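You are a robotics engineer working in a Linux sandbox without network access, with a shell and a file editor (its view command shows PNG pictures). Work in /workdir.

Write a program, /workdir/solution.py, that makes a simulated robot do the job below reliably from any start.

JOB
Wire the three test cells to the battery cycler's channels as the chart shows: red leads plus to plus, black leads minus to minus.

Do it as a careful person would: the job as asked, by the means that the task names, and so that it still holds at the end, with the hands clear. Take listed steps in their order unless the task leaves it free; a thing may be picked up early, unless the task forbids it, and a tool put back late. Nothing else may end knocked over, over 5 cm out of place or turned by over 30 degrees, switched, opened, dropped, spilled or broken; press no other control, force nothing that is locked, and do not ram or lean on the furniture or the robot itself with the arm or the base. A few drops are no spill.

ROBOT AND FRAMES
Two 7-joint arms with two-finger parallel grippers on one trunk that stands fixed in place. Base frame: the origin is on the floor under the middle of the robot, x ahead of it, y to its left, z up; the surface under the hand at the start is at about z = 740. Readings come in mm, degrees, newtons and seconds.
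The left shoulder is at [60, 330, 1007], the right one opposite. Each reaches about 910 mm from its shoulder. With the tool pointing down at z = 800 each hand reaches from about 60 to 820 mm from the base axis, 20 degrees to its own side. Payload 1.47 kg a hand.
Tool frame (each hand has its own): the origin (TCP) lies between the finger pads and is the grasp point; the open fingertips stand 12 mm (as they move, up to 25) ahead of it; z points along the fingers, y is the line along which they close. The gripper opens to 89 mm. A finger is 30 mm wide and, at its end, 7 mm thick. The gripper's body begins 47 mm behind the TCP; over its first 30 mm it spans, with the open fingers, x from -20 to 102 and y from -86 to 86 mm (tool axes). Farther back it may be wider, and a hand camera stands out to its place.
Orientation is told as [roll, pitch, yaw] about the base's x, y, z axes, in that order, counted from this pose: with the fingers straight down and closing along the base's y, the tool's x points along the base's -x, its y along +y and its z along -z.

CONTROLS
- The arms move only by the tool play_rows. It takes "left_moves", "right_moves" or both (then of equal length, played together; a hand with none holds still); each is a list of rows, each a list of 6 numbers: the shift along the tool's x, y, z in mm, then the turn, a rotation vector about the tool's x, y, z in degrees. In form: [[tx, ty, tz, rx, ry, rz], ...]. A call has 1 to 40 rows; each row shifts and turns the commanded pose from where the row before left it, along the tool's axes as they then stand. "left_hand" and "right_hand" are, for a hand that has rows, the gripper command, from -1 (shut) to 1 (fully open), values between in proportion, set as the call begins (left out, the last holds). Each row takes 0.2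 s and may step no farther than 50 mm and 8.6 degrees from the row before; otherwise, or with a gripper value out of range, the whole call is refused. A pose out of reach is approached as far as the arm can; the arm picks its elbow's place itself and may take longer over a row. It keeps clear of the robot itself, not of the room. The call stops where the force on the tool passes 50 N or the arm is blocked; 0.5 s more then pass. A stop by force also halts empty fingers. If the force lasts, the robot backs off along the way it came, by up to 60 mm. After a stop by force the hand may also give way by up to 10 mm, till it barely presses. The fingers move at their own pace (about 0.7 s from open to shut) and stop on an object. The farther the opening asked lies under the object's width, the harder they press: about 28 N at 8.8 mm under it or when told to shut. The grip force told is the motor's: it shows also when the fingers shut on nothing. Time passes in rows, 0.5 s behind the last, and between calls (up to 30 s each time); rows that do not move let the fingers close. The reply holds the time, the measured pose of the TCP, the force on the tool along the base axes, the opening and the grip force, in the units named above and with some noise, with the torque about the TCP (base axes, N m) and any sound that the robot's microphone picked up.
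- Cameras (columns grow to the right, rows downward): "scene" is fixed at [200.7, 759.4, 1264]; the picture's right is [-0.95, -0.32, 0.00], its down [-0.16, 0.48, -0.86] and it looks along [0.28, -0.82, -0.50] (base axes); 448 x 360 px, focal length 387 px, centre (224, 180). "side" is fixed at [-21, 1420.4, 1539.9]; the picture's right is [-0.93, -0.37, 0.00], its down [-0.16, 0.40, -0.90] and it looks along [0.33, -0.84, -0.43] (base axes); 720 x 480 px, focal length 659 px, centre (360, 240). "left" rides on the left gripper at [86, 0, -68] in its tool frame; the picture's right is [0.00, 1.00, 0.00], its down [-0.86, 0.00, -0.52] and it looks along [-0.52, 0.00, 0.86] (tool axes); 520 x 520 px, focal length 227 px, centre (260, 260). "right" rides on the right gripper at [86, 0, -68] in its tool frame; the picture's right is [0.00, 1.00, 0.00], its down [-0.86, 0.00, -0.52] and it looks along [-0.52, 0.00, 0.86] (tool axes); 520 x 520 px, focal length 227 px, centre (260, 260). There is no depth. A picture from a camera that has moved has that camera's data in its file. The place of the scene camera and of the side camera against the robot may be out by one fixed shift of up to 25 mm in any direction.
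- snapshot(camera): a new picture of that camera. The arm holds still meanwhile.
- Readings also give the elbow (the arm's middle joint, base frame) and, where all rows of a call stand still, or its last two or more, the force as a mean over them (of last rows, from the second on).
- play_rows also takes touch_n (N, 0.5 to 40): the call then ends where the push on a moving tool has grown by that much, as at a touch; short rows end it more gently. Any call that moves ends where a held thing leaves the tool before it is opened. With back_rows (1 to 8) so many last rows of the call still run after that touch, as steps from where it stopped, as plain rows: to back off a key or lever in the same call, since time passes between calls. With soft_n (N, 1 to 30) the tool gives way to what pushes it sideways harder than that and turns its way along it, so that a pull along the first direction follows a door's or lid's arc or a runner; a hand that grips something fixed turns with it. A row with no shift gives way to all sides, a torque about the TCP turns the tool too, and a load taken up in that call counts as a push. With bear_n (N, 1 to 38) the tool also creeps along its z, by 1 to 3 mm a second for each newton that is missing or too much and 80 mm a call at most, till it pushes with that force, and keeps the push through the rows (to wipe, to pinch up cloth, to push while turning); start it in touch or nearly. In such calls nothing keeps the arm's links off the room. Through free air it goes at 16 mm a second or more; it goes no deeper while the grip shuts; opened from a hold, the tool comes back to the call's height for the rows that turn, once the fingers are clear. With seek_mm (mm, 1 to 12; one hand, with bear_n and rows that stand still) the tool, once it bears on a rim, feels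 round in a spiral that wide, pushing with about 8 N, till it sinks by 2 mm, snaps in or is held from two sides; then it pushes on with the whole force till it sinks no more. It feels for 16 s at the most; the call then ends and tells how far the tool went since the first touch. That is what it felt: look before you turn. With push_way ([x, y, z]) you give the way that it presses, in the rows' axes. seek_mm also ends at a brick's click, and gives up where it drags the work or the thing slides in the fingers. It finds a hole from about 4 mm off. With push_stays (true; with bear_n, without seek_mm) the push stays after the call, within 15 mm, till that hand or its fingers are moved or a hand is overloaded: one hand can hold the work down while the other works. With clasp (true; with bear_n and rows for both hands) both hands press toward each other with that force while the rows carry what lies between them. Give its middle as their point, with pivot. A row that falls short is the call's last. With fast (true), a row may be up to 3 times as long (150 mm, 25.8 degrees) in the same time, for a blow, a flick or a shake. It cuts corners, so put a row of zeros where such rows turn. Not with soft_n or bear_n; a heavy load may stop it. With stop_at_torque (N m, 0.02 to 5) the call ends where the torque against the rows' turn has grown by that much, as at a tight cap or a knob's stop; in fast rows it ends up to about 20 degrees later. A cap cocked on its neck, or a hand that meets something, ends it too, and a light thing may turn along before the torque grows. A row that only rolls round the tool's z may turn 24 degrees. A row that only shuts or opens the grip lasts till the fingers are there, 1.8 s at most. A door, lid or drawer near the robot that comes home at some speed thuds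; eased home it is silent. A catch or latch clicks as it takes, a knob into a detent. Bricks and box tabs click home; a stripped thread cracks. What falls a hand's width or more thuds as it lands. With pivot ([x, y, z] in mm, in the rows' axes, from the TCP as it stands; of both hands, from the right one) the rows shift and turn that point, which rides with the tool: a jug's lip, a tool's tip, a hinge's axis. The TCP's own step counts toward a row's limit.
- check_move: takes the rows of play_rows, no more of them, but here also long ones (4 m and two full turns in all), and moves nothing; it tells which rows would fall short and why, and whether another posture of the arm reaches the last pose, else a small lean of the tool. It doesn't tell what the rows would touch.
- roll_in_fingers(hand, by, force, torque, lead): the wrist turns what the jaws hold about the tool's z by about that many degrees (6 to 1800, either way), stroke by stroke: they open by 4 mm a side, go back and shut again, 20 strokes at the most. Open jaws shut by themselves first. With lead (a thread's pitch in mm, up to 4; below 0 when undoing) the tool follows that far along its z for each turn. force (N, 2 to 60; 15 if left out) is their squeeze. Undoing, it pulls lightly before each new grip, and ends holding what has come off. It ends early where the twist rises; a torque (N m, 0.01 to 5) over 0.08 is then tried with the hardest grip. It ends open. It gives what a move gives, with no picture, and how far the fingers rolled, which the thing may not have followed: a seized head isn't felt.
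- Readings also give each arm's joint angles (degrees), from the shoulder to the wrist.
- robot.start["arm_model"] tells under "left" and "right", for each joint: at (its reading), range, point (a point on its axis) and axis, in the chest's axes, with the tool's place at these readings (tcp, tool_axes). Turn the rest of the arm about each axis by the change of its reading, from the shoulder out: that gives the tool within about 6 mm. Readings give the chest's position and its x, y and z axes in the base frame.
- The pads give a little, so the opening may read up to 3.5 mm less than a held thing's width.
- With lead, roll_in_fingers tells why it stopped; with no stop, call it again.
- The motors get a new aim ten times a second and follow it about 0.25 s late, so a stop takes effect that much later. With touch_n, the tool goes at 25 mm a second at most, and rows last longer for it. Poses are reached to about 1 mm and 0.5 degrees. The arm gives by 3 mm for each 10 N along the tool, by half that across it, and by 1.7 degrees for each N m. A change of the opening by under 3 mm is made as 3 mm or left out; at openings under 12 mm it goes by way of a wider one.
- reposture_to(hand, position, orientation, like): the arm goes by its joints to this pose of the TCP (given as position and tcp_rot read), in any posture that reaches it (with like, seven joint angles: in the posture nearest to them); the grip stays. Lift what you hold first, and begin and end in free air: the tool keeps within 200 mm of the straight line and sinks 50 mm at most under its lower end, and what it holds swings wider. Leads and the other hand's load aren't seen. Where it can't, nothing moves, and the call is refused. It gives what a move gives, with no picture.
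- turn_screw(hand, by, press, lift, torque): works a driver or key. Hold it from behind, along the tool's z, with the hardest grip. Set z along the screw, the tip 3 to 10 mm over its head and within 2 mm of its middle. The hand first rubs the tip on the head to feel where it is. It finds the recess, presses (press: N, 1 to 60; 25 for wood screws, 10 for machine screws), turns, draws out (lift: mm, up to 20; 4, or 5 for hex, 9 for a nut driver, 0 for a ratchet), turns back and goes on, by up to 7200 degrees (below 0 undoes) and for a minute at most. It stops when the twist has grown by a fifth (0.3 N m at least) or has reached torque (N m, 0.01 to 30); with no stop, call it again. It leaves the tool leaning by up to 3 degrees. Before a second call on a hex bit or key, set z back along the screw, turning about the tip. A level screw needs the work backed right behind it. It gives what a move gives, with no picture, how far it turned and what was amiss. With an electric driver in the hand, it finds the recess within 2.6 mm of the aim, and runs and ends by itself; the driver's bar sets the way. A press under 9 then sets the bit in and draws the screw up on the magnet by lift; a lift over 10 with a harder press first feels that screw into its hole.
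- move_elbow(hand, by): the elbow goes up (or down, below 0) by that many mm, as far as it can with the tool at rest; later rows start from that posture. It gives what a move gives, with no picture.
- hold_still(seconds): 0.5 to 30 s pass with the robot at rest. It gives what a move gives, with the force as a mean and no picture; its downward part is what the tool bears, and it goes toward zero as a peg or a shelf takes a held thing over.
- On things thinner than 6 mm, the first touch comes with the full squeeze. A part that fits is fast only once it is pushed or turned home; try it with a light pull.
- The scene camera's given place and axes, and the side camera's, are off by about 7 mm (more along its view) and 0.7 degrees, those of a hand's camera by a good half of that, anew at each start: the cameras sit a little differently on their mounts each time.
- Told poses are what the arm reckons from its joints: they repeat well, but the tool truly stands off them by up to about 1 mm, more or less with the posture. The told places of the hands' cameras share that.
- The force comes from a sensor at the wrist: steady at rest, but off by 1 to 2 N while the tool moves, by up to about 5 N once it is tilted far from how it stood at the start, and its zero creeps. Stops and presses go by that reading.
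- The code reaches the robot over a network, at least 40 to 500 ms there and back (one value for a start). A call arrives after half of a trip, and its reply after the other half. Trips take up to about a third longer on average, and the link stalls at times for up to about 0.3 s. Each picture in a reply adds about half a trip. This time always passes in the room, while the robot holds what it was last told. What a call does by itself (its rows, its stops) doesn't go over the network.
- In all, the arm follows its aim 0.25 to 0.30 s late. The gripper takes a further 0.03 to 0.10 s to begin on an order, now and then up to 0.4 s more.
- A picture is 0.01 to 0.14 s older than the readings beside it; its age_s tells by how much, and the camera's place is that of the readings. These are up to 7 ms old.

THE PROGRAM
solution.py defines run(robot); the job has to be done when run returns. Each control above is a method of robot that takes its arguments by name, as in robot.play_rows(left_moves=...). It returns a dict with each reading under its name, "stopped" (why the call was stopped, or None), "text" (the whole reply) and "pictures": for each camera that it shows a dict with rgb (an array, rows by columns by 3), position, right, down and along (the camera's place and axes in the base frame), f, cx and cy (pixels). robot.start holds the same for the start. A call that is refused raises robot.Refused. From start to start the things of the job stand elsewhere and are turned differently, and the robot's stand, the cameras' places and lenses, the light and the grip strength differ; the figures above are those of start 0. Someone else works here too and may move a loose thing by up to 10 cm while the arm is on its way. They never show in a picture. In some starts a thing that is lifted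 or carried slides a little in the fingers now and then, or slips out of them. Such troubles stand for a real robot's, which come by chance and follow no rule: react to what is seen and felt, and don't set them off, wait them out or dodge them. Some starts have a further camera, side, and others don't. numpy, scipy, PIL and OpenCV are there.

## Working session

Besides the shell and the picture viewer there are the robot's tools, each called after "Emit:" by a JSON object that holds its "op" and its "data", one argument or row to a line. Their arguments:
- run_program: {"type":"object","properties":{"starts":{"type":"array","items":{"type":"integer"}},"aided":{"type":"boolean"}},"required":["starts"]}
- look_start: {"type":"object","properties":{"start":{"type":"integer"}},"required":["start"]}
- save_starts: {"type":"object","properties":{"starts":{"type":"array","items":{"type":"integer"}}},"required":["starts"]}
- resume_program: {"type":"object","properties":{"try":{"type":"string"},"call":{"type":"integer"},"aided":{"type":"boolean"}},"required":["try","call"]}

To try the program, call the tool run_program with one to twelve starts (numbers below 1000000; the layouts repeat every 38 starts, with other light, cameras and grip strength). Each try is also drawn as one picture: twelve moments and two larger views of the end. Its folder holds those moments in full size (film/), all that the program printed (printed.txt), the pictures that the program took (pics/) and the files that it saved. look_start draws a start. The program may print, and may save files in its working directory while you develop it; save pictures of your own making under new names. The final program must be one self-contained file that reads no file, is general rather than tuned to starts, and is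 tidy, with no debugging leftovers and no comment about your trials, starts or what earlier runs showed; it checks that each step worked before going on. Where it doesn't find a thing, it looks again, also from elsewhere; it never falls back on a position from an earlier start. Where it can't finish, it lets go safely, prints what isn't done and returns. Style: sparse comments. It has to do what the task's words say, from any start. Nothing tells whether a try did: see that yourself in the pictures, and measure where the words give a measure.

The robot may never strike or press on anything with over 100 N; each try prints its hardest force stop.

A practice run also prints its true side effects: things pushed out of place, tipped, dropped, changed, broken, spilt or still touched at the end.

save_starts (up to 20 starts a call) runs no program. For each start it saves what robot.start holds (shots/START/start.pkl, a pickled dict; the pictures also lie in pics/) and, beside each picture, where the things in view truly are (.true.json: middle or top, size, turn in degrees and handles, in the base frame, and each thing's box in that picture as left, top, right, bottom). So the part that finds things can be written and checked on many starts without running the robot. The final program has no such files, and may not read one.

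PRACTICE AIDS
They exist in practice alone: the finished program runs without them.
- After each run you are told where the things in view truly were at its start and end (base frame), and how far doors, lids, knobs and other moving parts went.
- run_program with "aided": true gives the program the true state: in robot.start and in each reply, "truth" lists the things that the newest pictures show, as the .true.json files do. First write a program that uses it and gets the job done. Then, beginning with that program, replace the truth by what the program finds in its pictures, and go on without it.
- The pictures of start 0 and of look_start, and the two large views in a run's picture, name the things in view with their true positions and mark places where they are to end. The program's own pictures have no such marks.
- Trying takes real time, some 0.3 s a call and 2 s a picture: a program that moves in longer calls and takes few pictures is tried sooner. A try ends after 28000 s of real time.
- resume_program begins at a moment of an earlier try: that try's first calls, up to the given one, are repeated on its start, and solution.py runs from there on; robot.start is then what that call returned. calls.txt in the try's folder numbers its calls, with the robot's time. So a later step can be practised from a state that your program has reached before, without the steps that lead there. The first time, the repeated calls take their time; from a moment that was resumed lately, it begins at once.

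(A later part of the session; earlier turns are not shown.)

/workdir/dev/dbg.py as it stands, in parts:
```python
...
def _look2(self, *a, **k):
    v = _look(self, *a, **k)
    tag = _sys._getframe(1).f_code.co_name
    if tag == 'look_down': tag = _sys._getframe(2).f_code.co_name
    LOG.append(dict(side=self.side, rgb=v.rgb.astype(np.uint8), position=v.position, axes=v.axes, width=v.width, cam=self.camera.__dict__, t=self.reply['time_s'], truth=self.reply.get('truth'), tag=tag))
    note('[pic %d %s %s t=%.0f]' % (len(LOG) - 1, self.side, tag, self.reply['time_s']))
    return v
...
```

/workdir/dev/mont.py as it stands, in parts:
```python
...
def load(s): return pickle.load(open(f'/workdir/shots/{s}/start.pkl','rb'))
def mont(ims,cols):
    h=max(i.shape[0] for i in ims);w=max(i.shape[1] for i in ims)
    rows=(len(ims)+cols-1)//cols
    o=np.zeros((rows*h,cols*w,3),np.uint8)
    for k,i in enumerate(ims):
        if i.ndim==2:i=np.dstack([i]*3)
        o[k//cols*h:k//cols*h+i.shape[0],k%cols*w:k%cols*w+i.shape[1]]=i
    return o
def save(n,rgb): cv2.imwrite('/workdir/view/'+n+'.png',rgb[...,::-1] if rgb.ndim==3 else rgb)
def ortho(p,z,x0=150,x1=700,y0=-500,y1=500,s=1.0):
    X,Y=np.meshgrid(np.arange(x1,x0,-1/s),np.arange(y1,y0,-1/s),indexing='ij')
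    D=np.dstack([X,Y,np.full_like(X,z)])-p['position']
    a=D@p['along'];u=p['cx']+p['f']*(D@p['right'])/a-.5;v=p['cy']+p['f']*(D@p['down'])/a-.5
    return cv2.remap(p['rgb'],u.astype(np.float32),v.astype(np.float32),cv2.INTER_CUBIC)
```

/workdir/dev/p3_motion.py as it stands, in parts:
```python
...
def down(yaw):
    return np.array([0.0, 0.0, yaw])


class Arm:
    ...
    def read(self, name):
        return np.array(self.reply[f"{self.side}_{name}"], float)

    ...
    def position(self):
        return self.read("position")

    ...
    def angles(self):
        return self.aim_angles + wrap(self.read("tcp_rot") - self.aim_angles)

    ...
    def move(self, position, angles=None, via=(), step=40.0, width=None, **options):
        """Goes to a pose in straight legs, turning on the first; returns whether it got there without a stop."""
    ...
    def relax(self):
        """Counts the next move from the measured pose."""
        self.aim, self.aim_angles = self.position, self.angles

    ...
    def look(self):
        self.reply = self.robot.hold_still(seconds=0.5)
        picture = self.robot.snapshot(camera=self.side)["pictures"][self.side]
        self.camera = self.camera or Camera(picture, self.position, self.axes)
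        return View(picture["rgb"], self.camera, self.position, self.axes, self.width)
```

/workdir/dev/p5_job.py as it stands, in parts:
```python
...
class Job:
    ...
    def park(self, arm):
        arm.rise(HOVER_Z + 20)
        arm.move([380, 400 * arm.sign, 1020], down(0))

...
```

```bash
cd /workdir && python3 -c "
import pickle,numpy as np
s=pickle.load(open('/workdir/shots/3/start.pkl','rb'))
for side in ('left','right'):
  m=s['arm_model'][side]
  for k,v in m.items(): print(side,k,v)
print(s['chest position'])
import glob
for n in range(20):
  s=pickle.load(open('/workdir/shots/%d/start.pkl'%n,'rb'))
  print(n,s['chest position'],s['left_joint angles'],s['right_joint angles'])
"; grep -n "at its end\|out of reach" runs/014_start*/notes.txt | cut -c1-330 | head
```

```text
left at [60.43, -25.08, -21.86, 115.88, -9.09, 87.59, -139.22]
left range [[-175.0, 175.0], [-116.0, 118.0], [-175.0, 175.0], [-3.0, 181.0], [-175.0, 175.0], [-95.0, 178.0], [-175.0, 175.0]]
left point [[60.0, 330.0, 0.0], [60.0, 330.0, 0.0], [-1.3, 438.0, 265.4], [37.5, 409.3, 286.0], [306.8, 192.7, 348.3], [306.8, 192.7, 348.3], [364.4, 143.0, 251.4]]
left axis [[0.0, 0.0, -1.0], [0.8697, 0.4935, 0.0], [0.2092, -0.3686, -0.9057], [0.6407, 0.7514, -0.1578], [-0.756, 0.6533, 0.0414], [0.6539, 0.7566, -0.0001], [-0.0005, 0.0005, 1.0]]
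left slides [False, False, False, False, False, False, False]
left tcp [364.4, 142.9, 101.6]
left tool_axes [[-1.0, 0.001, -0.0005], [0.001, 1.0, -0.0005], [0.0005, -0.0005, -1.0]]
right at [62.26, -25.46, -23.06, 114.28, -9.71, 89.44, -138.71]
right range [[-175.0, 175.0], [-116.0, 118.0], [-175.0, 175.0], [-3.0, 181.0], [-175.0, 175.0], [-95.0, 178.0], [-175.0, 175.0]]
right point [[60.0, -330.0, 0.0], [60.0, -330.0, 0.0], [1.4, -441.5, 264.6], [39.9, -412.4, 285.3], [306.3, -195.5, 358.0], [306.3, -195.5, 358.0], [363.3, -145.4, 260.9]]
right axis [[0.0, 0.0, 1.0], [-0.885, 0.4655, 0.0], [-0.2001, -0.3804, 0.9029], [-0.6496, 0.7414, 0.1684], [0.7509, 0.6604, -0.0108], [-0.6604, 0.7509, -0.0003], [-0.0006, -0.0009, -1.0]]
right slides [False, False, False, False, False, False, False]
right tcp [363.2, -145.5, 111.1]
right tool_axes [[-1.0, -0.0008, 0.0006], [-0.0008, 1.0, -0.0009], [-0.0006, -0.0009, -1.0]]
[0.0, -0.1, 1007.0]
0 [0.1, -0.0, 1007.1] [66.2, -18.2, -43.5, 112.5, -12.5, 81.1, -153.9] [82.9, -22.2, -49.6, 118.2, -17.2, 77.3, -140.6]
1 [0.1, 0.1, 1006.8] [39.9, -14.3, -14.0, 116.9, -3.5, 77.0, -152.9] [91.8, -44.4, -55.9, 119.5, -35.4, 89.4, -134.3]
2 [-0.0, -0.1, 1006.8] [-81.4, -13.1, 61.3, 109.6, 12.0, 77.1, 156.6] [33.9, -6.4, -4.3, 111.5, -0.5, 74.8, -150.2]
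3 [0.0, -0.1, 1007.0] [60.4, -25.1, -21.9, 115.9, -9.1, 87.6, -139.2] [62.3, -25.5, -23.1, 114.3, -9.7, 89.4, -138.7]
4 [0.0, 0.0, 1006.7] [28.8, -3.3, 2.6, 107.5, 0.2, 75.8, -148.6] [73.4, -45.1, -39.7, 122.3, -26.9, 94.7, -139.3]
5 [0.1, -0.1, 1007.0] [39.4, -13.6, -13.9, 123.1, -3.4, 70.0, -153.0] [82.9, -28.8, -49.2, 120.6, -21.8, 79.9, -138.5]
6 [0.1, 0.2, 1006.8] [77.4, -38.2, -43.0, 119.7, -24.9, 90.1, -138.9] [35.0, -10.4, 3.7, 104.6, 0.7, 85.8, -141.3]
7 [-0.0, -0.1, 1007.1] [52.7, -9.8, -23.1, 114.0, -3.9, 75.0, -149.1] [90.5, -28.6, -65.5, 118.1, -26.7, 76.3, -145.3]
8 [-0.2, -0.0, 1006.9] [71.0, -19.2, -41.3, 121.9, -13.2, 73.1, -144.8] [47.4, -17.2, -9.9, 114.9, -2.9, 82.0, -141.6]
9 [0.1, -0.1, 1007.2] [60.9, -21.9, -22.1, 118.3, -8.1, 82.3, -138.5] [79.9, -31.8, -48.3, 125.3, -23.6, 78.2, -138.6]
10 [0.1, -0.2, 1007.0] [40.3, -12.2, -13.4, 115.4, -2.9, 76.5, -152.1] [58.3, -23.3, -20.0, 115.7, -7.9, 86.3, -139.9]
11 [0.0, 0.0, 1007.1] [39.0, -16.1, -2.7, 109.4, -0.7, 86.7, -143.6] [73.5, -52.4, -38.4, 124.5, -29.8, 99.5, -137.9]
12 [0.1, -0.0, 1006.9] [40.3, -10.1, -12.6, 118.7, -2.3, 71.3, -151.5] [79.3, -33.2, -47.7, 125.6, -24.3, 79.2, -138.5]
13 [0.0, 0.0, 1007.1] [60.7, -22.7, -21.6, 114.2, -8.2, 87.1, -139.0] [77.3, -36.8, -44.5, 123.3, -25.1, 85.2, -139.0]
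14 [0.2, 0.0, 1007.0] [61.4, -25.9, -23.0, 119.5, -9.9, 84.8, -138.7] [83.2, -20.1, -49.8, 117.0, -15.8, 76.8, -141.1]
15 [-0.1, 0.1, 1007.0] [63.8, -34.8, -25.1, 120.7, -14.0, 91.4, -137.6] [36.8, -11.8, 1.4, 107.2, 0.3, 84.6, -141.7]
16 [0.3, 0.0, 1006.9] [51.8, -18.9, -14.1, 117.5, -4.6, 80.8, -140.8] [74.7, -40.9, -43.1, 125.9, -26.6, 86.7, -138.9]
17 [-0.2, -0.1, 1007.0] [49.6, -15.3, -10.9, 115.9, -2.9, 79.1, -140.4] [77.8, -35.7, -44.6, 121.7, -24.2, 85.7, -139.0]
18 [0.1, -0.1, 1007.2] [59.4, -34.4, -31.8, 117.1, -17.3, 93.0, -148.6] [48.4, -15.9, -10.2, 116.5, -2.8, 79.2, -140.8]
19 [-0.2, -0.2, 1007.1] [39.4, -16.1, -14.5, 118.9, -4.1, 76.8, -153.6] [82.9, -22.4, -50.1, 119.8, -17.6, 75.6, -140.5]
runs/014_start3/notes.txt:88:carry stop 291.9 l [554.2, 296.4, 849.9] [0.3, 0.2, 1.3] F [0.3, -0.1, 0.1] M [-0.02, 0.04, 0.0] w 12.7 28.1 left hand out of reach, approached as far as the arm can: row 9 (row 9: joint 3, 7 at its end (1 is at the shoulder); short by 11.0 mm and 1.0 degrees
runs/014_start3/notes.txt:95:carry stop 339.0 l [554.7, 293.0, 849.5] [0.4, 0.1, 0.9] F [0.3, -0.1, 0.2] M [-0.03, 0.02, 0.01] w 12.7 27.9 left hand out of reach, approached as far as the arm can: row 9 (row 9: joint 3, 7 at its end (1 is at the shoulder); short by 14.0 mm and 1.0 degrees
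runs/014_start3/notes.txt:102:carry stop 386.2 l [556.1, 292.9, 850.1] [0.7, -0.3, 0.2] F [0.1, -0.4, 0.3] M [0.0, 0.01, 0.01] w 12.7 27.7 left hand out of reach, approached as far as the arm can: row 9 (row 9: joint 3, 7 at its end (1 is at the shoulder); short by 14.0 mm and 1.0 degrees
runs/014_start3/notes.txt:201:carry stop 756.8 l [553.9, 291.9, 850.9] [0.7, -0.4, 0.0] F [0.5, -0.5, 0.0] M [0.01, 0.05, 0.01] w 12.7 27.5 left hand out of reach, approached as far as the arm can: row 9 (row 9: joint 3, 7 at its end (1 is at the shoulder); short by 14.0 mm and 1.0 degrees
runs/014_start3/notes.txt:208:carry stop 804.4 l [556.9, 284.3, 851.6] [1.0, -0.2, -0.8] F [0.4, -0.3, -0.2] M [-0.03, 0.05, 0.01] w 12.7 28.0 left hand out of reach, approached as far as the arm can: row 8 (row 8: joint 3, 7 at its end (1 is at the shoulder); short by 22.0 mm and 1.0 degrees
runs/014_start3/notes.txt:215:carry stop 849.8 l [556.1, 255.4, 849.4] [1.0, 0.0, -4.0] F [0.6, -0.3, 0.2] M [-0.02, 0.07, 0.0] w 12.7 27.8 left hand out of reach, approached as far as the arm can: row 7 (row 7: joint 3, 7 at its end (1 is at the shoulder); short by 12.0 mm and 1.0 degrees
```

```bash
cd /workdir && cat > dev/e9.py <<'EOF'

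def run(robot):
    job = Job(robot)
    def J(arm, tag=''):
        print(tag, arm.side[0], arm.position.round(), arm.angles.round(), 'q', arm.read('joint angles').round(), 'el', arm.read('elbow').round(), arm.reply['time_s'], [l[:170] for l in arm.reply['text'].split('\n') if not l.startswith(('left_', 'right_', 'chest', 'time_s')) and 'allow a turn' not in l])
    job.park(job.arms[1])
    for arm in job.arms:
        s = arm.sign
        job.park(arm); J(arm, 'park')
        try:
            arm.reply = robot.reposture_to(hand=arm.side, position=[420, 330 * s, 1020], orientation=[0, 0, 0], like=[-80, 40, 70, 115, -50, 60, -150])
        except robot.Refused as e:
            print('refused', e)
        arm.relax(); J(arm, 'repost')
        for p, yaw in (((450, 100, 880), 20), ((450, -50, 880), -30), ((580, -100, 880), 0), ((580, 200, 880), 0), ((580, 460, 880), -16), ((450, 450, 880), -30), ((400, 300, 880), 60), ((330, 100, 880), 0), ((380, 0, 1040), 0), ((380, 400, 1020), 0), ((600, 350, 880), -15), ((640, 400, 880), -15), ((450, 100, 880), 0), ((380, 400, 1020), 0)):
            arm.move([p[0], p[1] * s, p[2]], down(yaw * s)); J(arm)
        job.park(arm)
EOF
cat dev/p1_vision.py dev/p2_plugs.py dev/p2b_chart.py dev/p3_motion.py dev/dbg.py dev/p4_plan.py dev/p5_job.py dev/e9.py > solution.py
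python3 - <<'EOF'
import json,glob,numpy as np
for n in range(20):
    f=glob.glob('/workdir/shots/%d/**/*scene*.true.json'%n,recursive=True)[0]
    t=json.load(open(f))
    if n==0: print(json.dumps(t)[:1500])
    break
EOF
```

```text
{"time_s": 0.0, "things": [{"name": "red test lead", "centre": [278.0, 346.0, 743.0], "corners": [[396.0, 329.0, 746.0], [191.0, 396.0, 742.0], [182.0, 361.0, 742.0], [378.0, 280.0, 746.0]], "top_z": 746.0, "box": [197, 294, 319, 360]}, {"name": "red banana plug", "centre": [424.0, 319.0, 746.0], "size": [13.0, 13.0, 62.0], "yaw": -111.0, "tilt": 90, "foot_top_z": [740.0, 753.0], "box": [172, 295, 198, 315]}, {"name": "red banana plug", "centre": [405.0, 270.0, 746.0], "size": [13.0, 13.0, 62.0], "yaw": -111.0, "tilt": 90, "foot_top_z": [740.0, 753.0], "box": [192, 279, 218, 297]}, {"name": "black test lead", "centre": [343.0, 180.0, 743.0], "corners": [[463.0, 173.0, 746.0], [455.0, 224.0, 746.0], [242.0, 186.0, 742.0], [253.0, 145.0, 742.0]], "top_z": 746.0, "box": [190, 247, 305, 281]}, {"name": "black banana plug", "centre": [483.0, 229.0, 746.0], "size": [13.0, 13.0, 62.0], "yaw": -81.0, "tilt": 90, "foot_top_z": [740.0, 753.0], "box": [160, 259, 191, 268]}, {"name": "black banana plug", "centre": [492.0, 177.0, 746.0], "size": [13.0, 13.0, 62.0], "yaw": -81.0, "tilt": 90, "foot_top_z": [740.0, 753.0], "box": [168, 242, 197, 250]}, {"name": "red test lead", "centre": [338.0, 53.0, 743.0], "corners": [[458.0, 52.0, 746.0], [448.0, 103.0, 746.0], [238.0, 49.0, 742.0], [249.0, 15.0, 742.0]], "top_z": 746.0, "box": [215, 215, 315, 239]}, {"name": "red banana plug", "centre": [476.0, 109.0, 746.0], "size": [13.0, 13.0, 62.0], "yaw": -78.0, "tilt": 90, "foot_top_z": [740.0, 75
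```

Emit:
{"op": "run_program", "data": {
  "starts": [2,3],
  "aided": true
}}

```text
start 2: the program ran to its end; ended at 88 s after 35 calls; force stops 0; side effects: none; picture: runs/015_start2/film.png
truly, at the start (base frame, mm): red test lead middle [368.0, 336.0, 743.0]; red banana plug middle [483.0, 430.0, 746.0], turned -61.0 degrees; red banana plug middle [509.0, 384.0, 746.0], turned -61.0 degrees; black test lead middle [401.0, 249.0, 743.0]; black banana plug middle [535.0, 312.0, 746.0], turned -75.0 degrees; black banana plug middle [549.0, 262.0, 746.0], turned -75.0 degrees; red test lead middle [376.0, 73.0, 743.0]; red banana plug middle [484.0, 175.0, 746.0], turned -54.0 degrees; red banana plug middle [501.0, 146.0, 746.0], turned -54.0 degrees; black test lead middle [383.0, 36.0, 745.0]; black banana plug middle [534.0, 57.0, 746.0], turned -90.0 degrees; black banana plug middle [524.0, 6.0, 746.0], turned -94.0 degrees; red test lead middle [414.0, -45.0, 743.0]; red banana plug middle [562.0, -47.0, 746.0], turned -101.0 degrees; red banana plug middle [552.0, -98.0, 746.0], turned -101.0 degrees; black test lead middle [341.0, -195.0, 743.0]
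truly, at the end (base frame, mm): red test lead middle [368.0, 336.0, 743.0]; red banana plug middle [483.0, 430.0, 746.0], turned -61.0 degrees; red banana plug middle [509.0, 384.0, 746.0], turned -61.0 degrees; black test lead middle [401.0, 249.0, 743.0]; black banana plug middle [535.0, 312.0, 746.0], turned -75.0 degrees; black banana plug middle [549.0, 262.0, 746.0], turned -75.0 degrees; red test lead middle [376.0, 73.0, 743.0]; red banana plug middle [484.0, 175.0, 746.0], turned -54.0 degrees; red banana plug middle [501.0, 146.0, 746.0], turned -54.0 degrees; black test lead middle [383.0, 36.0, 745.0]; black banana plug middle [534.0, 57.0, 746.0], turned -90.0 degrees; black banana plug middle [524.0, 6.0, 746.0], turned -94.0 degrees; red test lead middle [414.0, -45.0, 743.0]; red banana plug middle [562.0, -47.0, 746.0], turned -101.0 degrees; red banana plug middle [552.0, -98.0, 746.0], turned -101.0 degrees; black test lead middle [341.0, -195.0, 743.0]
94. -408. 1261.] 51.6 []
 r [452.  50. 880.] [ 0.  0. 30.] q [ -14.   45.   73.  103.  -47.   69. -136.] el [ 284. -333. 1203.] 53.9 []
 r [582.  99. 880.] [ 0.  0. -0.] q [  12.   59.   55.   59.  -45.   80. -122.] el [ 312. -231. 1130.] 56.5 []
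 r [ 580. -199.  880.] [ 0.  0. -0.] q [ -43.   39.   69.  106.  -41.   65. -138.] el [ 239. -432. 1222.] 59.6 []
 r [ 578. -431.  881.] [-0. -0. 16.] q [ -74.   47.   78.  108.  -50.   70. -174.] el [ 170. -528. 1199.] 63.0 ['the right forearm leant on something, up to 46 N', 'stops so far: 1', 'stopped in row 7 (right hand): the arm was blocked (forearm on something outside); the commanded pose is now the measured one']
 r [ 559. -429.  880.] [-1. -0. 19.] q [ -79.   48.   83.  112.  -52.   70. -175.] el [ 154. -537. 1199.] 64.0 ['the right forearm leant on something, up to 28 N', 'stops so far: 2', 'stopped in row 3 (right hand): the arm was blocked (forearm on something outside); the commanded pose is now the measured one']
 r [ 401. -302.  880.] [ -0.  -0. -60.] q [-114.   34.  120.  148.  -36.   57.  -87.] el [  44. -478. 1265.] 67.8 ['the right forearm leant on something, up to 14 N', 'stops so far: 2']
 r [ 332. -102.  880.] [-0.  0. -0.] q [ -80.   28.  121.  146.  -30.   54. -116.] el [ 124. -433. 1279.] 70.4 ['stops so far: 2']
 r [ 383.   -2. 1038.] [-0.  0. -0.] q [ -63.   10.  114.  109.   -9.   76. -127.] el [ 116. -334. 1299.] 72.9 ['stops so far: 2']
 r [ 381. -308. 1025.] [-0. -0.  0.] q [-105.   55.  132.  133.  -38.   91. -138.] el [  41. -554. 1202.] 76.4 ['the right forearm leant on something, up to 38 N', 'stops so far: 3', 'stopped in row 10 (right hand): the arm was blocked (forearm on something outside); the commanded pose is now the measured one']
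 r [ 600. -350.  882.] [-0.  0. 15.] q [ -64.   53.   81.  104.  -56.   75. -162.] el [ 214. -522. 1175.] 79.4 ['stops so far: 3']
 r [ 639. -398.  881.] [ 0.  0. 15.] q [ -59.   56.   77.   92.  -56.   78. -170.] el [ 233. -519. 1159.] 80.5 ['stops so far: 3']
 r [450. -99. 881.] [-0.  0. -0.] q [ -50.   42.   90.  125.  -47.   65. -115.] el [ 226. -444. 1227.] 83.1 ['stops so far: 3']
 r [ 407. -279.  968.] [ 0. -1.  0.] q [ -96.   55.  122.  136.  -45.   83. -132.] el [  80. -557. 1199.] 86.0 ['the right forearm leant on something, up to 38 N', 'hardest press of base, trunk or arm so far: 35 N', 'stops so far: 4', 'stopped in row 7 (right hand): the arm was blocked (forearm on something outside); the commanded pose is now the measured one']

start 3: the program ran to its end; ended at 82 s after 35 calls; force stops 0; side effects: none; picture: runs/015_start3/film.png
truly, at the start (base frame, mm): red test lead middle [335.0, 283.0, 743.0]; red banana plug middle [482.0, 265.0, 746.0], turned -107.0 degrees; red banana plug middle [467.0, 216.0, 746.0], turned -107.0 degrees; black test lead middle [347.0, 86.0, 743.0]; black banana plug middle [489.0, 130.0, 746.0], turned -83.0 degrees; black banana plug middle [496.0, 79.0, 746.0], turned -83.0 degrees; red test lead middle [404.0, -5.0, 743.0]; red banana plug middle [549.0, 32.0, 746.0], turned -82.0 degrees; red banana plug middle [551.0, -20.0, 746.0], turned -86.0 degrees; black test lead middle [362.0, -78.0, 743.0]; black banana plug middle [504.0, -95.0, 746.0], turned -104.0 degrees; black banana plug middle [500.0, -144.0, 746.0], turned -107.0 degrees; red test lead middle [410.0, -260.0, 745.0]; red banana plug middle [544.0, -195.0, 746.0], turned -66.0 degrees; red banana plug middle [555.0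, -239.0, 747.0], turned -71.0 degrees; black test lead middle [382.0, -255.0, 743.0]
truly, at the end (base frame, mm): red test lead middle [335.0, 283.0, 743.0]; red banana plug middle [482.0, 265.0, 746.0], turned -107.0 degrees; red banana plug middle [467.0, 216.0, 746.0], turned -107.0 degrees; black test lead middle [347.0, 86.0, 743.0]; black banana plug middle [489.0, 130.0, 746.0], turned -83.0 degrees; black banana plug middle [496.0, 79.0, 746.0], turned -83.0 degrees; red test lead middle [404.0, -5.0, 743.0]; red banana plug middle [549.0, 32.0, 746.0], turned -82.0 degrees; red banana plug middle [551.0, -20.0, 746.0], turned -86.0 degrees; black test lead middle [362.0, -78.0, 743.0]; black banana plug middle [504.0, -95.0, 746.0], turned -104.0 degrees; black banana plug middle [500.0, -144.0, 746.0], turned -107.0 degrees; red test lead middle [410.0, -260.0, 745.0]; red banana plug middle [544.0, -195.0, 746.0], turned -66.0 degrees; red banana plug middle [555.0, -239.0, 747.0], turned -71.0 degrees; black test lead middle [382.0, -255.0, 743.0]
46.  518. 1144.] 27.4 []
 l [ 379.    1. 1040.] [ 0.  0. -0.] q [-32.  51. 110. 106. -47.  95. -98.] el [ 270.  403. 1205.] 29.1 []
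 l [ 381.  400. 1020.] [ 0.  0. -0.] q [ -90.   87.  133.  128.  -58.  120. -132.] el [ 100.  620. 1058.] 32.7 []
 l [600. 350. 880.] [  0.   0. -15.] q [ -61.   89.  106.  101.  -85.  106. -154.] el [ 247.  560. 1029.] 35.5 []
 l [640. 399. 880.] [ -0.   0. -16.] q [ -58.   88.  105.   90.  -87.  106. -163.] el [ 258.  551. 1034.] 36.6 []
 l [449. 100. 881.] [ 0.  0. -0.] q [ -42.   86.  106.  121.  -78.  102. -100.] el [ 309.  489. 1043.] 39.0 []
 l [ 380.  400. 1021.] [ 0.  0. -0.] q [ -84.   93.  136.  127.  -60.  127. -128.] el [ 130.  618. 1032.] 42.2 []
park r [ 380. -400. 1020.] [0. 0. 0.] q [  48.  -46.  -44.  134.  -30.   84. -163.] el [ -36. -490. 1239.] 44.7 []
repost r [ 420. -330. 1020.] [0. 0. 0.] q [ -99.   55.  125.  127.  -42.   92. -140.] el [  66. -557. 1199.] 49.3 []
 r [ 451. -100.  880.] [ -0.  -0. -20.] q [ -49.   29.   86.  126.  -36.   57. -103.] el [ 196. -407. 1260.] 51.4 []
 r [451.  50. 879.] [-0.  0. 30.] q [ -14.   45.   73.  104.  -47.   69. -136.] el [ 285. -333. 1202.] 53.4 []
 r [581. 100. 880.] [ 0.  0. -0.] q [  12.   59.   55.   60.  -46.   80. -122.] el [ 312. -231. 1131.] 55.1 []
 r [ 580. -199.  880.] [0. 0. 0.] q [ -43.   39.   70.  106.  -41.   64. -138.] el [ 239. -432. 1222.] 58.1 []
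 r [ 580. -459.  880.] [ 0. -0. 16.] q [ -76.   52.   81.  105.  -54.   73. -175.] el [ 166. -547. 1181.] 60.9 []
 r [ 450. -450.  880.] [ 0.  0. 30.] q [ -98.   83.  107.  131.  -73.   98. -175.] el [  69. -623. 1060.] 63.1 []
 r [ 400. -299.  880.] [  0.  -0. -60.] q [-93.  67. 110. 145. -62.  82. -66.] el [  94. -595. 1137.] 66.4 []
 r [ 330. -100.  880.] [-0.  0. -0.] q [-56.  64. 108. 142. -60.  80. -92.] el [ 245. -515. 1149.] 69.0 []
 r [ 381.    0. 1040.] [-0.  0.  0.] q [-32.  50. 109. 105. -46.  94. -98.] el [ 265. -401. 1210.] 70.6 []
 r [ 380. -401. 1020.] [ 0. -0.  0.] q [ -91.   86.  133.  128.  -57.  119. -132.] el [  95. -621. 1061.] 73.5 []
 r [ 600. -350.  880.] [ 0.  0. 15.] q [ -61.   88.  106.  101.  -84.  105. -153.] el [ 246. -561. 1033.] 75.5 []
 r [ 640. -400.  880.] [ 0.  0. 15.] q [ -59.   87.  105.   90.  -86.  104. -163.] el [ 255. -553. 1036.] 76.5 []
 r [450. -99. 880.] [-0. -0.  0.] q [ -43.   85.  106.  122.  -77.  101. -100.] el [ 307. -490. 1048.] 79.0 []
 r [ 379. -401. 1021.] [ 0. -0.  0.] q [ -85.   92.  136.  128.  -60.  126. -128.] el [ 123. -620. 1033.] 81.4 []
```

View /workdir/runs/015_start2/film.png

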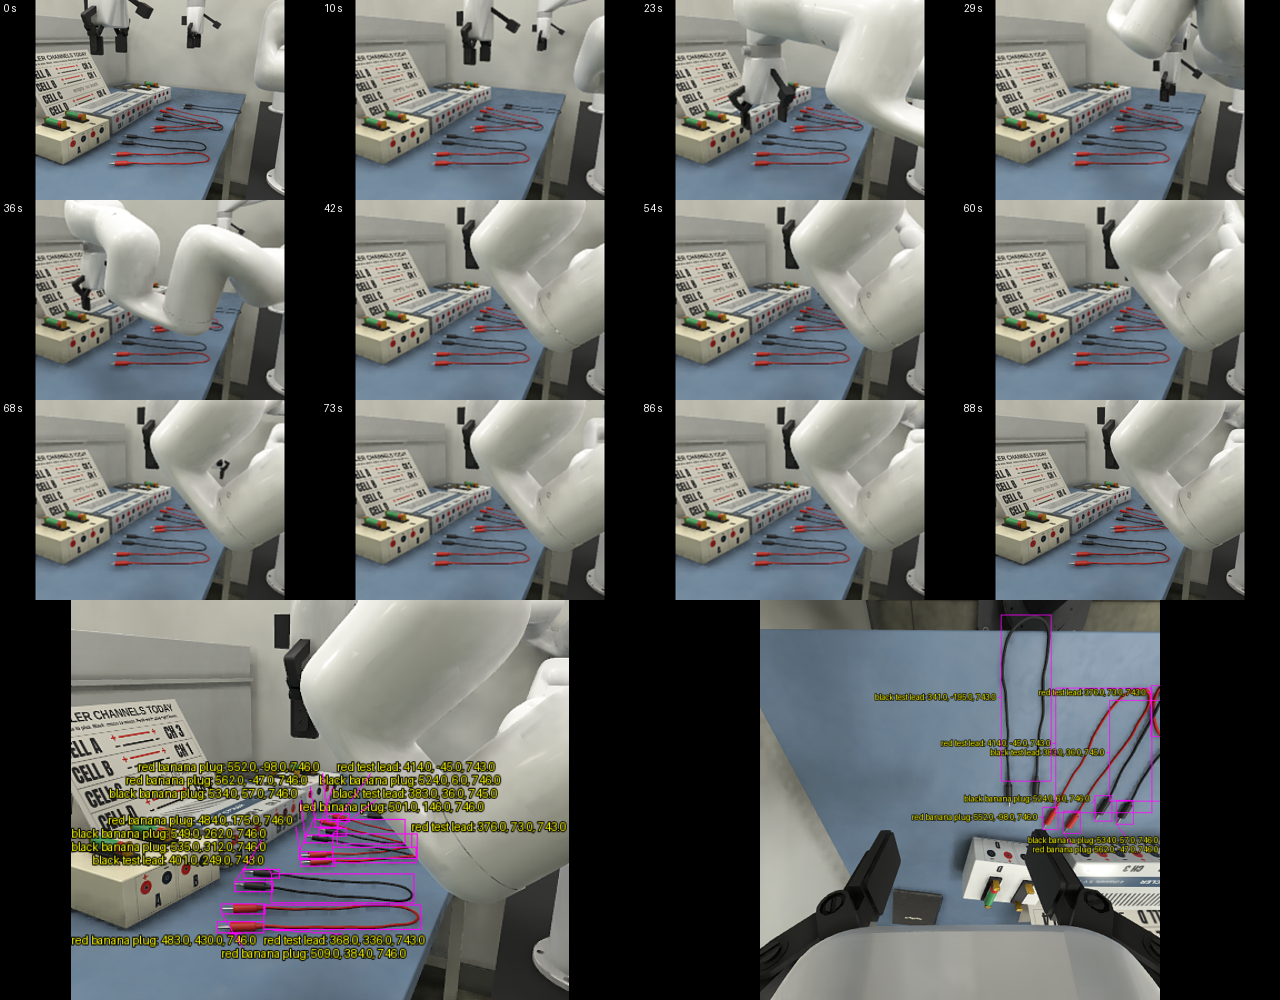

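```bash
cd /workdir && cut -c1-260 runs/015_start2/printed.txt; head -18 runs/015_start3/printed.txt | cut -c1-200; ls shots/2/pics shots/3/pics; cat dev/mont.py; grep -l "leant\|blocked (" runs/*/notes.txt runs/*/printed.txt
```

```text
park l [ 380.  400. 1020.] [-0. -0.  0.] q [-65. -41.  40. 134.  26.  81. 142.] el [  22.  167. 1253.] 3.9 []
repost l [ 420.  330. 1020.] [-0.  0.  0.] q [ -99.   55.  125.  127.  -42.   92. -140.] el [  67.  557. 1199.] 10.3 []
 l [450. 100. 880.] [ 0. -0. 20.] q [ -50.   30.   86.  126.  -36.   57. -103.] el [ 195.  409. 1260.] 12.5 []
 l [449. -50. 879.] [  0.   0. -30.] q [ -14.   45.   73.  104.  -47.   69. -135.] el [ 284.  333. 1203.] 14.8 []
 l [ 580. -100.  879.] [ 0.  0. -0.] q [  12.   59.   55.   60.  -46.   81. -122.] el [ 312.  230. 1131.] 16.6 []
 l [580. 200. 881.] [ 0. -0. -0.] q [ -44.   40.   71.  107.  -42.   65. -138.] el [ 239.  436. 1220.] 19.0 []
 l [581. 461. 881.] [  0.   0. -16.] q [ -76.   53.   81.  105.  -55.   74. -175.] el [ 167.  548. 1178.] 21.4 []
 l [450. 450. 881.] [  0.  -0. -30.] q [ -98.   84.  107.  131.  -74.   98. -175.] el [  68.  624. 1055.] 23.0 []
 l [399. 300. 880.] [-0. -0. 60.] q [-93.  69. 110. 145. -62.  83. -66.] el [  94.  599. 1130.] 26.3 []
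 l [330. 100. 880.] [ 0. -0. -0.] q [-56.  65. 108. 142. -61.  81. -92.] el [ 247.  517. 1144.] 28.9 []
 l [ 378.   -0. 1040.] [ 0.  0. -0.] q [-32.  51. 110. 105. -47.  95. -98.] el [ 270.  401. 1205.] 30.6 []
 l [ 380.  401. 1020.] [ 0. -0. -0.] q [ -90.   87.  133.  128.  -58.  120. -132.] el [  99.  621. 1057.] 33.7 []
 l [600. 350. 880.] [ -0.   0. -15.] q [ -61.   89.  106.  102.  -85.  106. -154.] el [ 247.  561. 1028.] 35.9 []
 l [640. 400. 881.] [  0.  -0. -15.] q [ -58.   88.  106.   90.  -88.  106. -163.] el [ 257.  552. 1033.] 37.1 []
 l [449. 100. 880.] [ 0. -0. -0.] q [-42.  86. 106. 122. -78. 102. -99.] el [ 309.  489. 1042.] 39.6 []
 l [ 379.  401. 1021.] [-0. -0. -0.] q [ -84.   93.  136.  128.  -60.  127. -128.] el [ 128.  619. 1028.] 42.3 []
park r [ 380. -400. 1020.] [0. 0. 0.] q [  26.  -35.  -30.  135.  -17.   77. -175.] el [ -47. -411. 1273.] 44.3 []
repost r [ 420. -330. 1020.] [-0. -0.  0.] q [-100.   55.  125.  127.  -42.   91. -141.] el [  65. -556. 1201.] 48.6 []
 r [ 451. -101.  880.] [  0.  -0. -20.] q [ -50.   29.   86.  126.  -36.   57. -103.] el [ 194. -408. 1261.] 51.6 []
 r [452.  50. 880.] [ 0.  0. 30.] q [ -14.   45.   73.  103.  -47.   69. -136.] el [ 284. -333. 1203.] 53.9 []
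 r [582.  99. 880.] [ 0.  0. -0.] q [  12.   59.   55.   59.  -45.   80. -122.] el [ 312. -231. 1130.] 56.5 []
 r [ 580. -199.  880.] [ 0.  0. -0.] q [ -43.   39.   69.  106.  -41.   65. -138.] el [ 239. -432. 1222.] 59.6 []
 r [ 578. -431.  881.] [-0. -0. 16.] q [ -74.   47.   78.  108.  -50.   70. -174.] el [ 170. -528. 1199.] 63.0 ['the right forearm leant on something, up to 46 N', 'stops so far: 1', 'stopped in row 7 (right hand): the arm was blocked (forearm on something out
 r [ 559. -429.  880.] [-1. -0. 19.] q [ -79.   48.   83.  112.  -52.   70. -175.] el [ 154. -537. 1199.] 64.0 ['the right forearm leant on something, up to 28 N', 'stops so far: 2', 'stopped in row 3 (right hand): the arm was blocked (forearm on something out
 r [ 401. -302.  880.] [ -0.  -0. -60.] q [-114.   34.  120.  148.  -36.   57.  -87.] el [  44. -478. 1265.] 67.8 ['the right forearm leant on something, up to 14 N', 'stops so far: 2']
 r [ 332. -102.  880.] [-0.  0. -0.] q [ -80.   28.  121.  146.  -30.   54. -116.] el [ 124. -433. 1279.] 70.4 ['stops so far: 2']
 r [ 383.   -2. 1038.] [-0.  0. -0.] q [ -63.   10.  114.  109.   -9.   76. -127.] el [ 116. -334. 1299.] 72.9 ['stops so far: 2']
 r [ 381. -308. 1025.] [-0. -0.  0.] q [-105.   55.  132.  133.  -38.   91. -138.] el [  41. -554. 1202.] 76.4 ['the right forearm leant on something, up to 38 N', 'stops so far: 3', 'stopped in row 10 (right hand): the arm was blocked (forearm on something ou
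 r [ 600. -350.  882.] [-0.  0. 15.] q [ -64.   53.   81.  104.  -56.   75. -162.] el [ 214. -522. 1175.] 79.4 ['stops so far: 3']
 r [ 639. -398.  881.] [ 0.  0. 15.] q [ -59.   56.   77.   92.  -56.   78. -170.] el [ 233. -519. 1159.] 80.5 ['stops so far: 3']
 r [450. -99. 881.] [-0.  0. -0.] q [ -50.   42.   90.  125.  -47.   65. -115.] el [ 226. -444. 1227.] 83.1 ['stops so far: 3']
 r [ 407. -279.  968.] [ 0. -1.  0.] q [ -96.   55.  122.  136.  -45.   83. -132.] el [  80. -557. 1199.] 86.0 ['the right forearm leant on something, up to 38 N', 'hardest press of base, trunk or arm so far: 35 N', 'stops so far: 4', 'stopped in row 7 (right 
park l [ 380.  400. 1019.] [-0.  0. -0.] q [  46.  -45.  -43.  134.  -29.   83. -164.] el [ -38.  484. 1242.] 4.1 []
repost l [ 420.  330. 1020.] [ 0. -0.  0.] q [-100.   55.  125.  127.  -42.   91. -140.] el [  65.  556. 1201.] 8.3 []
 l [450. 101. 880.] [ 0.  0. 20.] q [ -49.   29.   86.  126.  -35.   57. -104.] el [ 194.  406. 1262.] 10.4 []
 l [449. -50. 879.] [ -0.   0. -30.] q [ -14.   45.   73.  104.  -46.   68. -136.] el [ 284.  333. 1203.] 12.5 []
 l [ 579. -100.  880.] [ 0.  0. -0.] q [  12.   59.   55.   60.  -45.   80. -122.] el [ 311.  231. 1132.] 14.1 []
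 l [580. 199. 880.] [ 0.  0. -0.] q [ -44.   40.   70.  106.  -41.   65. -139.] el [ 239.  433. 1221.] 17.2 []
 l [581. 460. 879.] [ -0.  -0. -16.] q [ -76.   53.   81.  105.  -55.   74. -176.] el [ 167.  549. 1178.] 19.4 []
 l [451. 450. 880.] [  0.   0. -30.] q [ -98.   83.  107.  130.  -74.   98. -175.] el [  71.  623. 1056.] 21.0 []
 l [400. 300. 880.] [ 0. -0. 60.] q [-93.  68. 110. 144. -62.  83. -67.] el [  96.  598. 1132.] 25.0 []
 l [330. 101. 880.] [ 0.  0. -0.] q [-56.  65. 108. 142. -61.  81. -92.] el [ 246.  518. 1144.] 27.4 []
 l [ 379.    1. 1040.] [ 0.  0. -0.] q [-32.  51. 110. 106. -47.  95. -98.] el [ 270.  403. 1205.] 29.1 []
 l [ 381.  400. 1020.] [ 0.  0. -0.] q [ -90.   87.  133.  128.  -58.  120. -132.] el [ 100.  620. 1058.] 32.7 []
 l [600. 350. 880.] [  0.   0. -15.] q [ -61.   89.  106.  101.  -85.  106. -154.] el [ 247.  560. 1029.] 35.5 []
 l [640. 399. 880.] [ -0.   0. -16.] q [ -58.   88.  105.   90.  -87.  106. -163.] el [ 258.  551. 1034.] 36.6 []
 l [449. 100. 881.] [ 0.  0. -0.] q [ -42.   86.  106.  121.  -78.  102. -100.] el [ 309.  489. 1043.] 39.0 []
 l [ 380.  400. 1021.] [ 0.  0. -0.] q [ -84.   93.  136.  127.  -60.  127. -128.] el [ 130.  618. 1032.] 42.2 []
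park r [ 380. -400. 1020.] [0. 0. 0.] q [  48.  -46.  -44.  134.  -30.   84. -163.] el [ -36. -490. 1239.] 44.7 []
repost r [ 420. -330. 1020.] [0. 0. 0.] q [ -99.   55.  125.  127.  -42.   92. -140.] el [  66. -557. 1199.] 49.3 []
shots/2/pics:
000_left.json
000_left.png
000_left.true.json
000_right.json
000_right.png
000_right.true.json
000_scene.json
000_scene.png
000_scene.true.json
000_side.json
000_side.png
000_side.true.json

shots/3/pics:
000_left.json
000_left.png
000_left.true.json
000_right.json
000_right.png
000_right.true.json
000_scene.json
000_scene.png
000_scene.true.json
000_side.json
000_side.png
000_side.true.json
import sys,pickle,numpy as np,cv2
def load(s): return pickle.load(open(f'/workdir/shots/{s}/start.pkl','rb'))
def mont(ims,cols):
    h=max(i.shape[0] for i in ims);w=max(i.shape[1] for i in ims)
    rows=(len(ims)+cols-1)//cols
    o=np.zeros((rows*h,cols*w,3),np.uint8)
    for k,i in enumerate(ims):
        if i.ndim==2:i=np.dstack([i]*3)
        o[k//cols*h:k//cols*h+i.shape[0],k%cols*w:k%cols*w+i.shape[1]]=i
    return o
def save(n,rgb): cv2.imwrite('/workdir/view/'+n+'.png',rgb[...,::-1] if rgb.ndim==3 else rgb)
def ortho(p,z,x0=150,x1=700,y0=-500,y1=500,s=1.0):
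    X,Y=np.meshgrid(np.arange(x1,x0,-1/s),np.arange(y1,y0,-1/s),indexing='ij')
    D=np.dstack([X,Y,np.full_like(X,z)])-p['position']
    a=D@p['along'];u=p['cx']+p['f']*(D@p['right'])/a-.5;v=p['cy']+p['f']*(D@p['down'])/a-.5
    return cv2.remap(p['rgb'],u.astype(np.float32),v.astype(np.float32),cv2.INTER_CUBIC)
runs/015_start2/printed.txt
```

```bash
cd /workdir && python3 - <<'EOF'
import sys;sys.path.insert(0,'dev')
from mont import *
ims=[]
for n in range(20):
    s=load(n);p=s['pictures']
    im=(p['side'] if 'side' in p else p['scene'])['rgb']
    im=cv2.resize(np.ascontiguousarray(im),(400,280),interpolation=cv2.INTER_AREA)
    cv2.putText(im,'%d %s %s'%(n,'side' if 'side' in p else 'scene',np.round(p['scene']['position']).astype(int)),(2,16),0,.5,(255,255,0),1)
    ims.append(im)
save('a',mont(ims,4))
EOF
```

```text
(no output)
```

View /workdir/view/a.png

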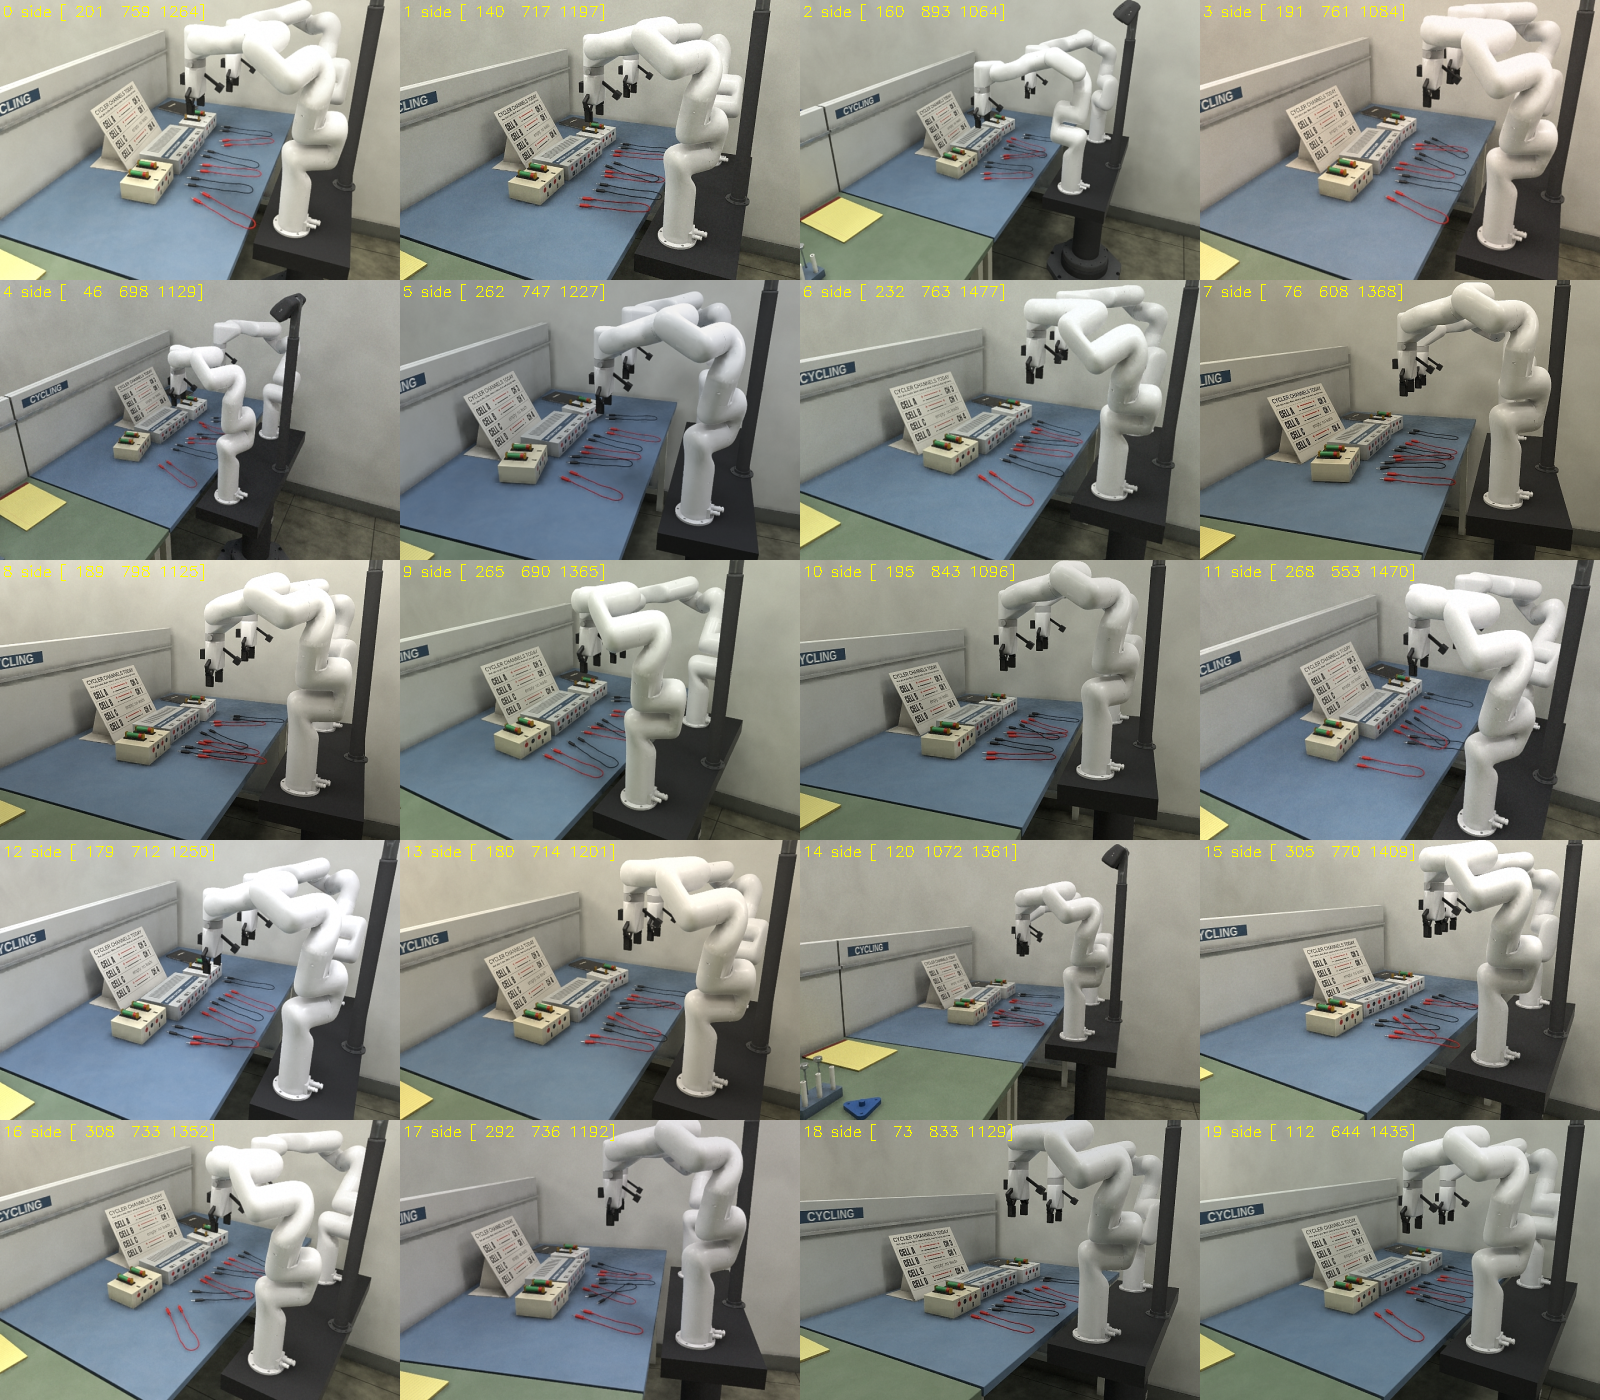

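```bash
cd /workdir && python3 - <<'EOF'
import sys;sys.path.insert(0,'dev')
from mont import *
ims=[]
for n in range(20):
    s=load(n);p=s['pictures']
    im=ortho(p['side'],740,x0=50,x1=900,y0=-850,y1=-150,s=0.42)
    for y in range(-800,-150,100):
        c=int((-150-y)*0.42);im[::4,c]=(255,255,0) if y==-600 else (0,0,0)
    for x in (200,):
        im[int((900-x)*.42),::4]=(255,0,0)
    cv2.putText(im,'%d'%n,(2,16),0,.5,(255,255,0),1)
    ims.append(im)
save('a',mont(ims,5))
EOF
```

```text
(no output)
```

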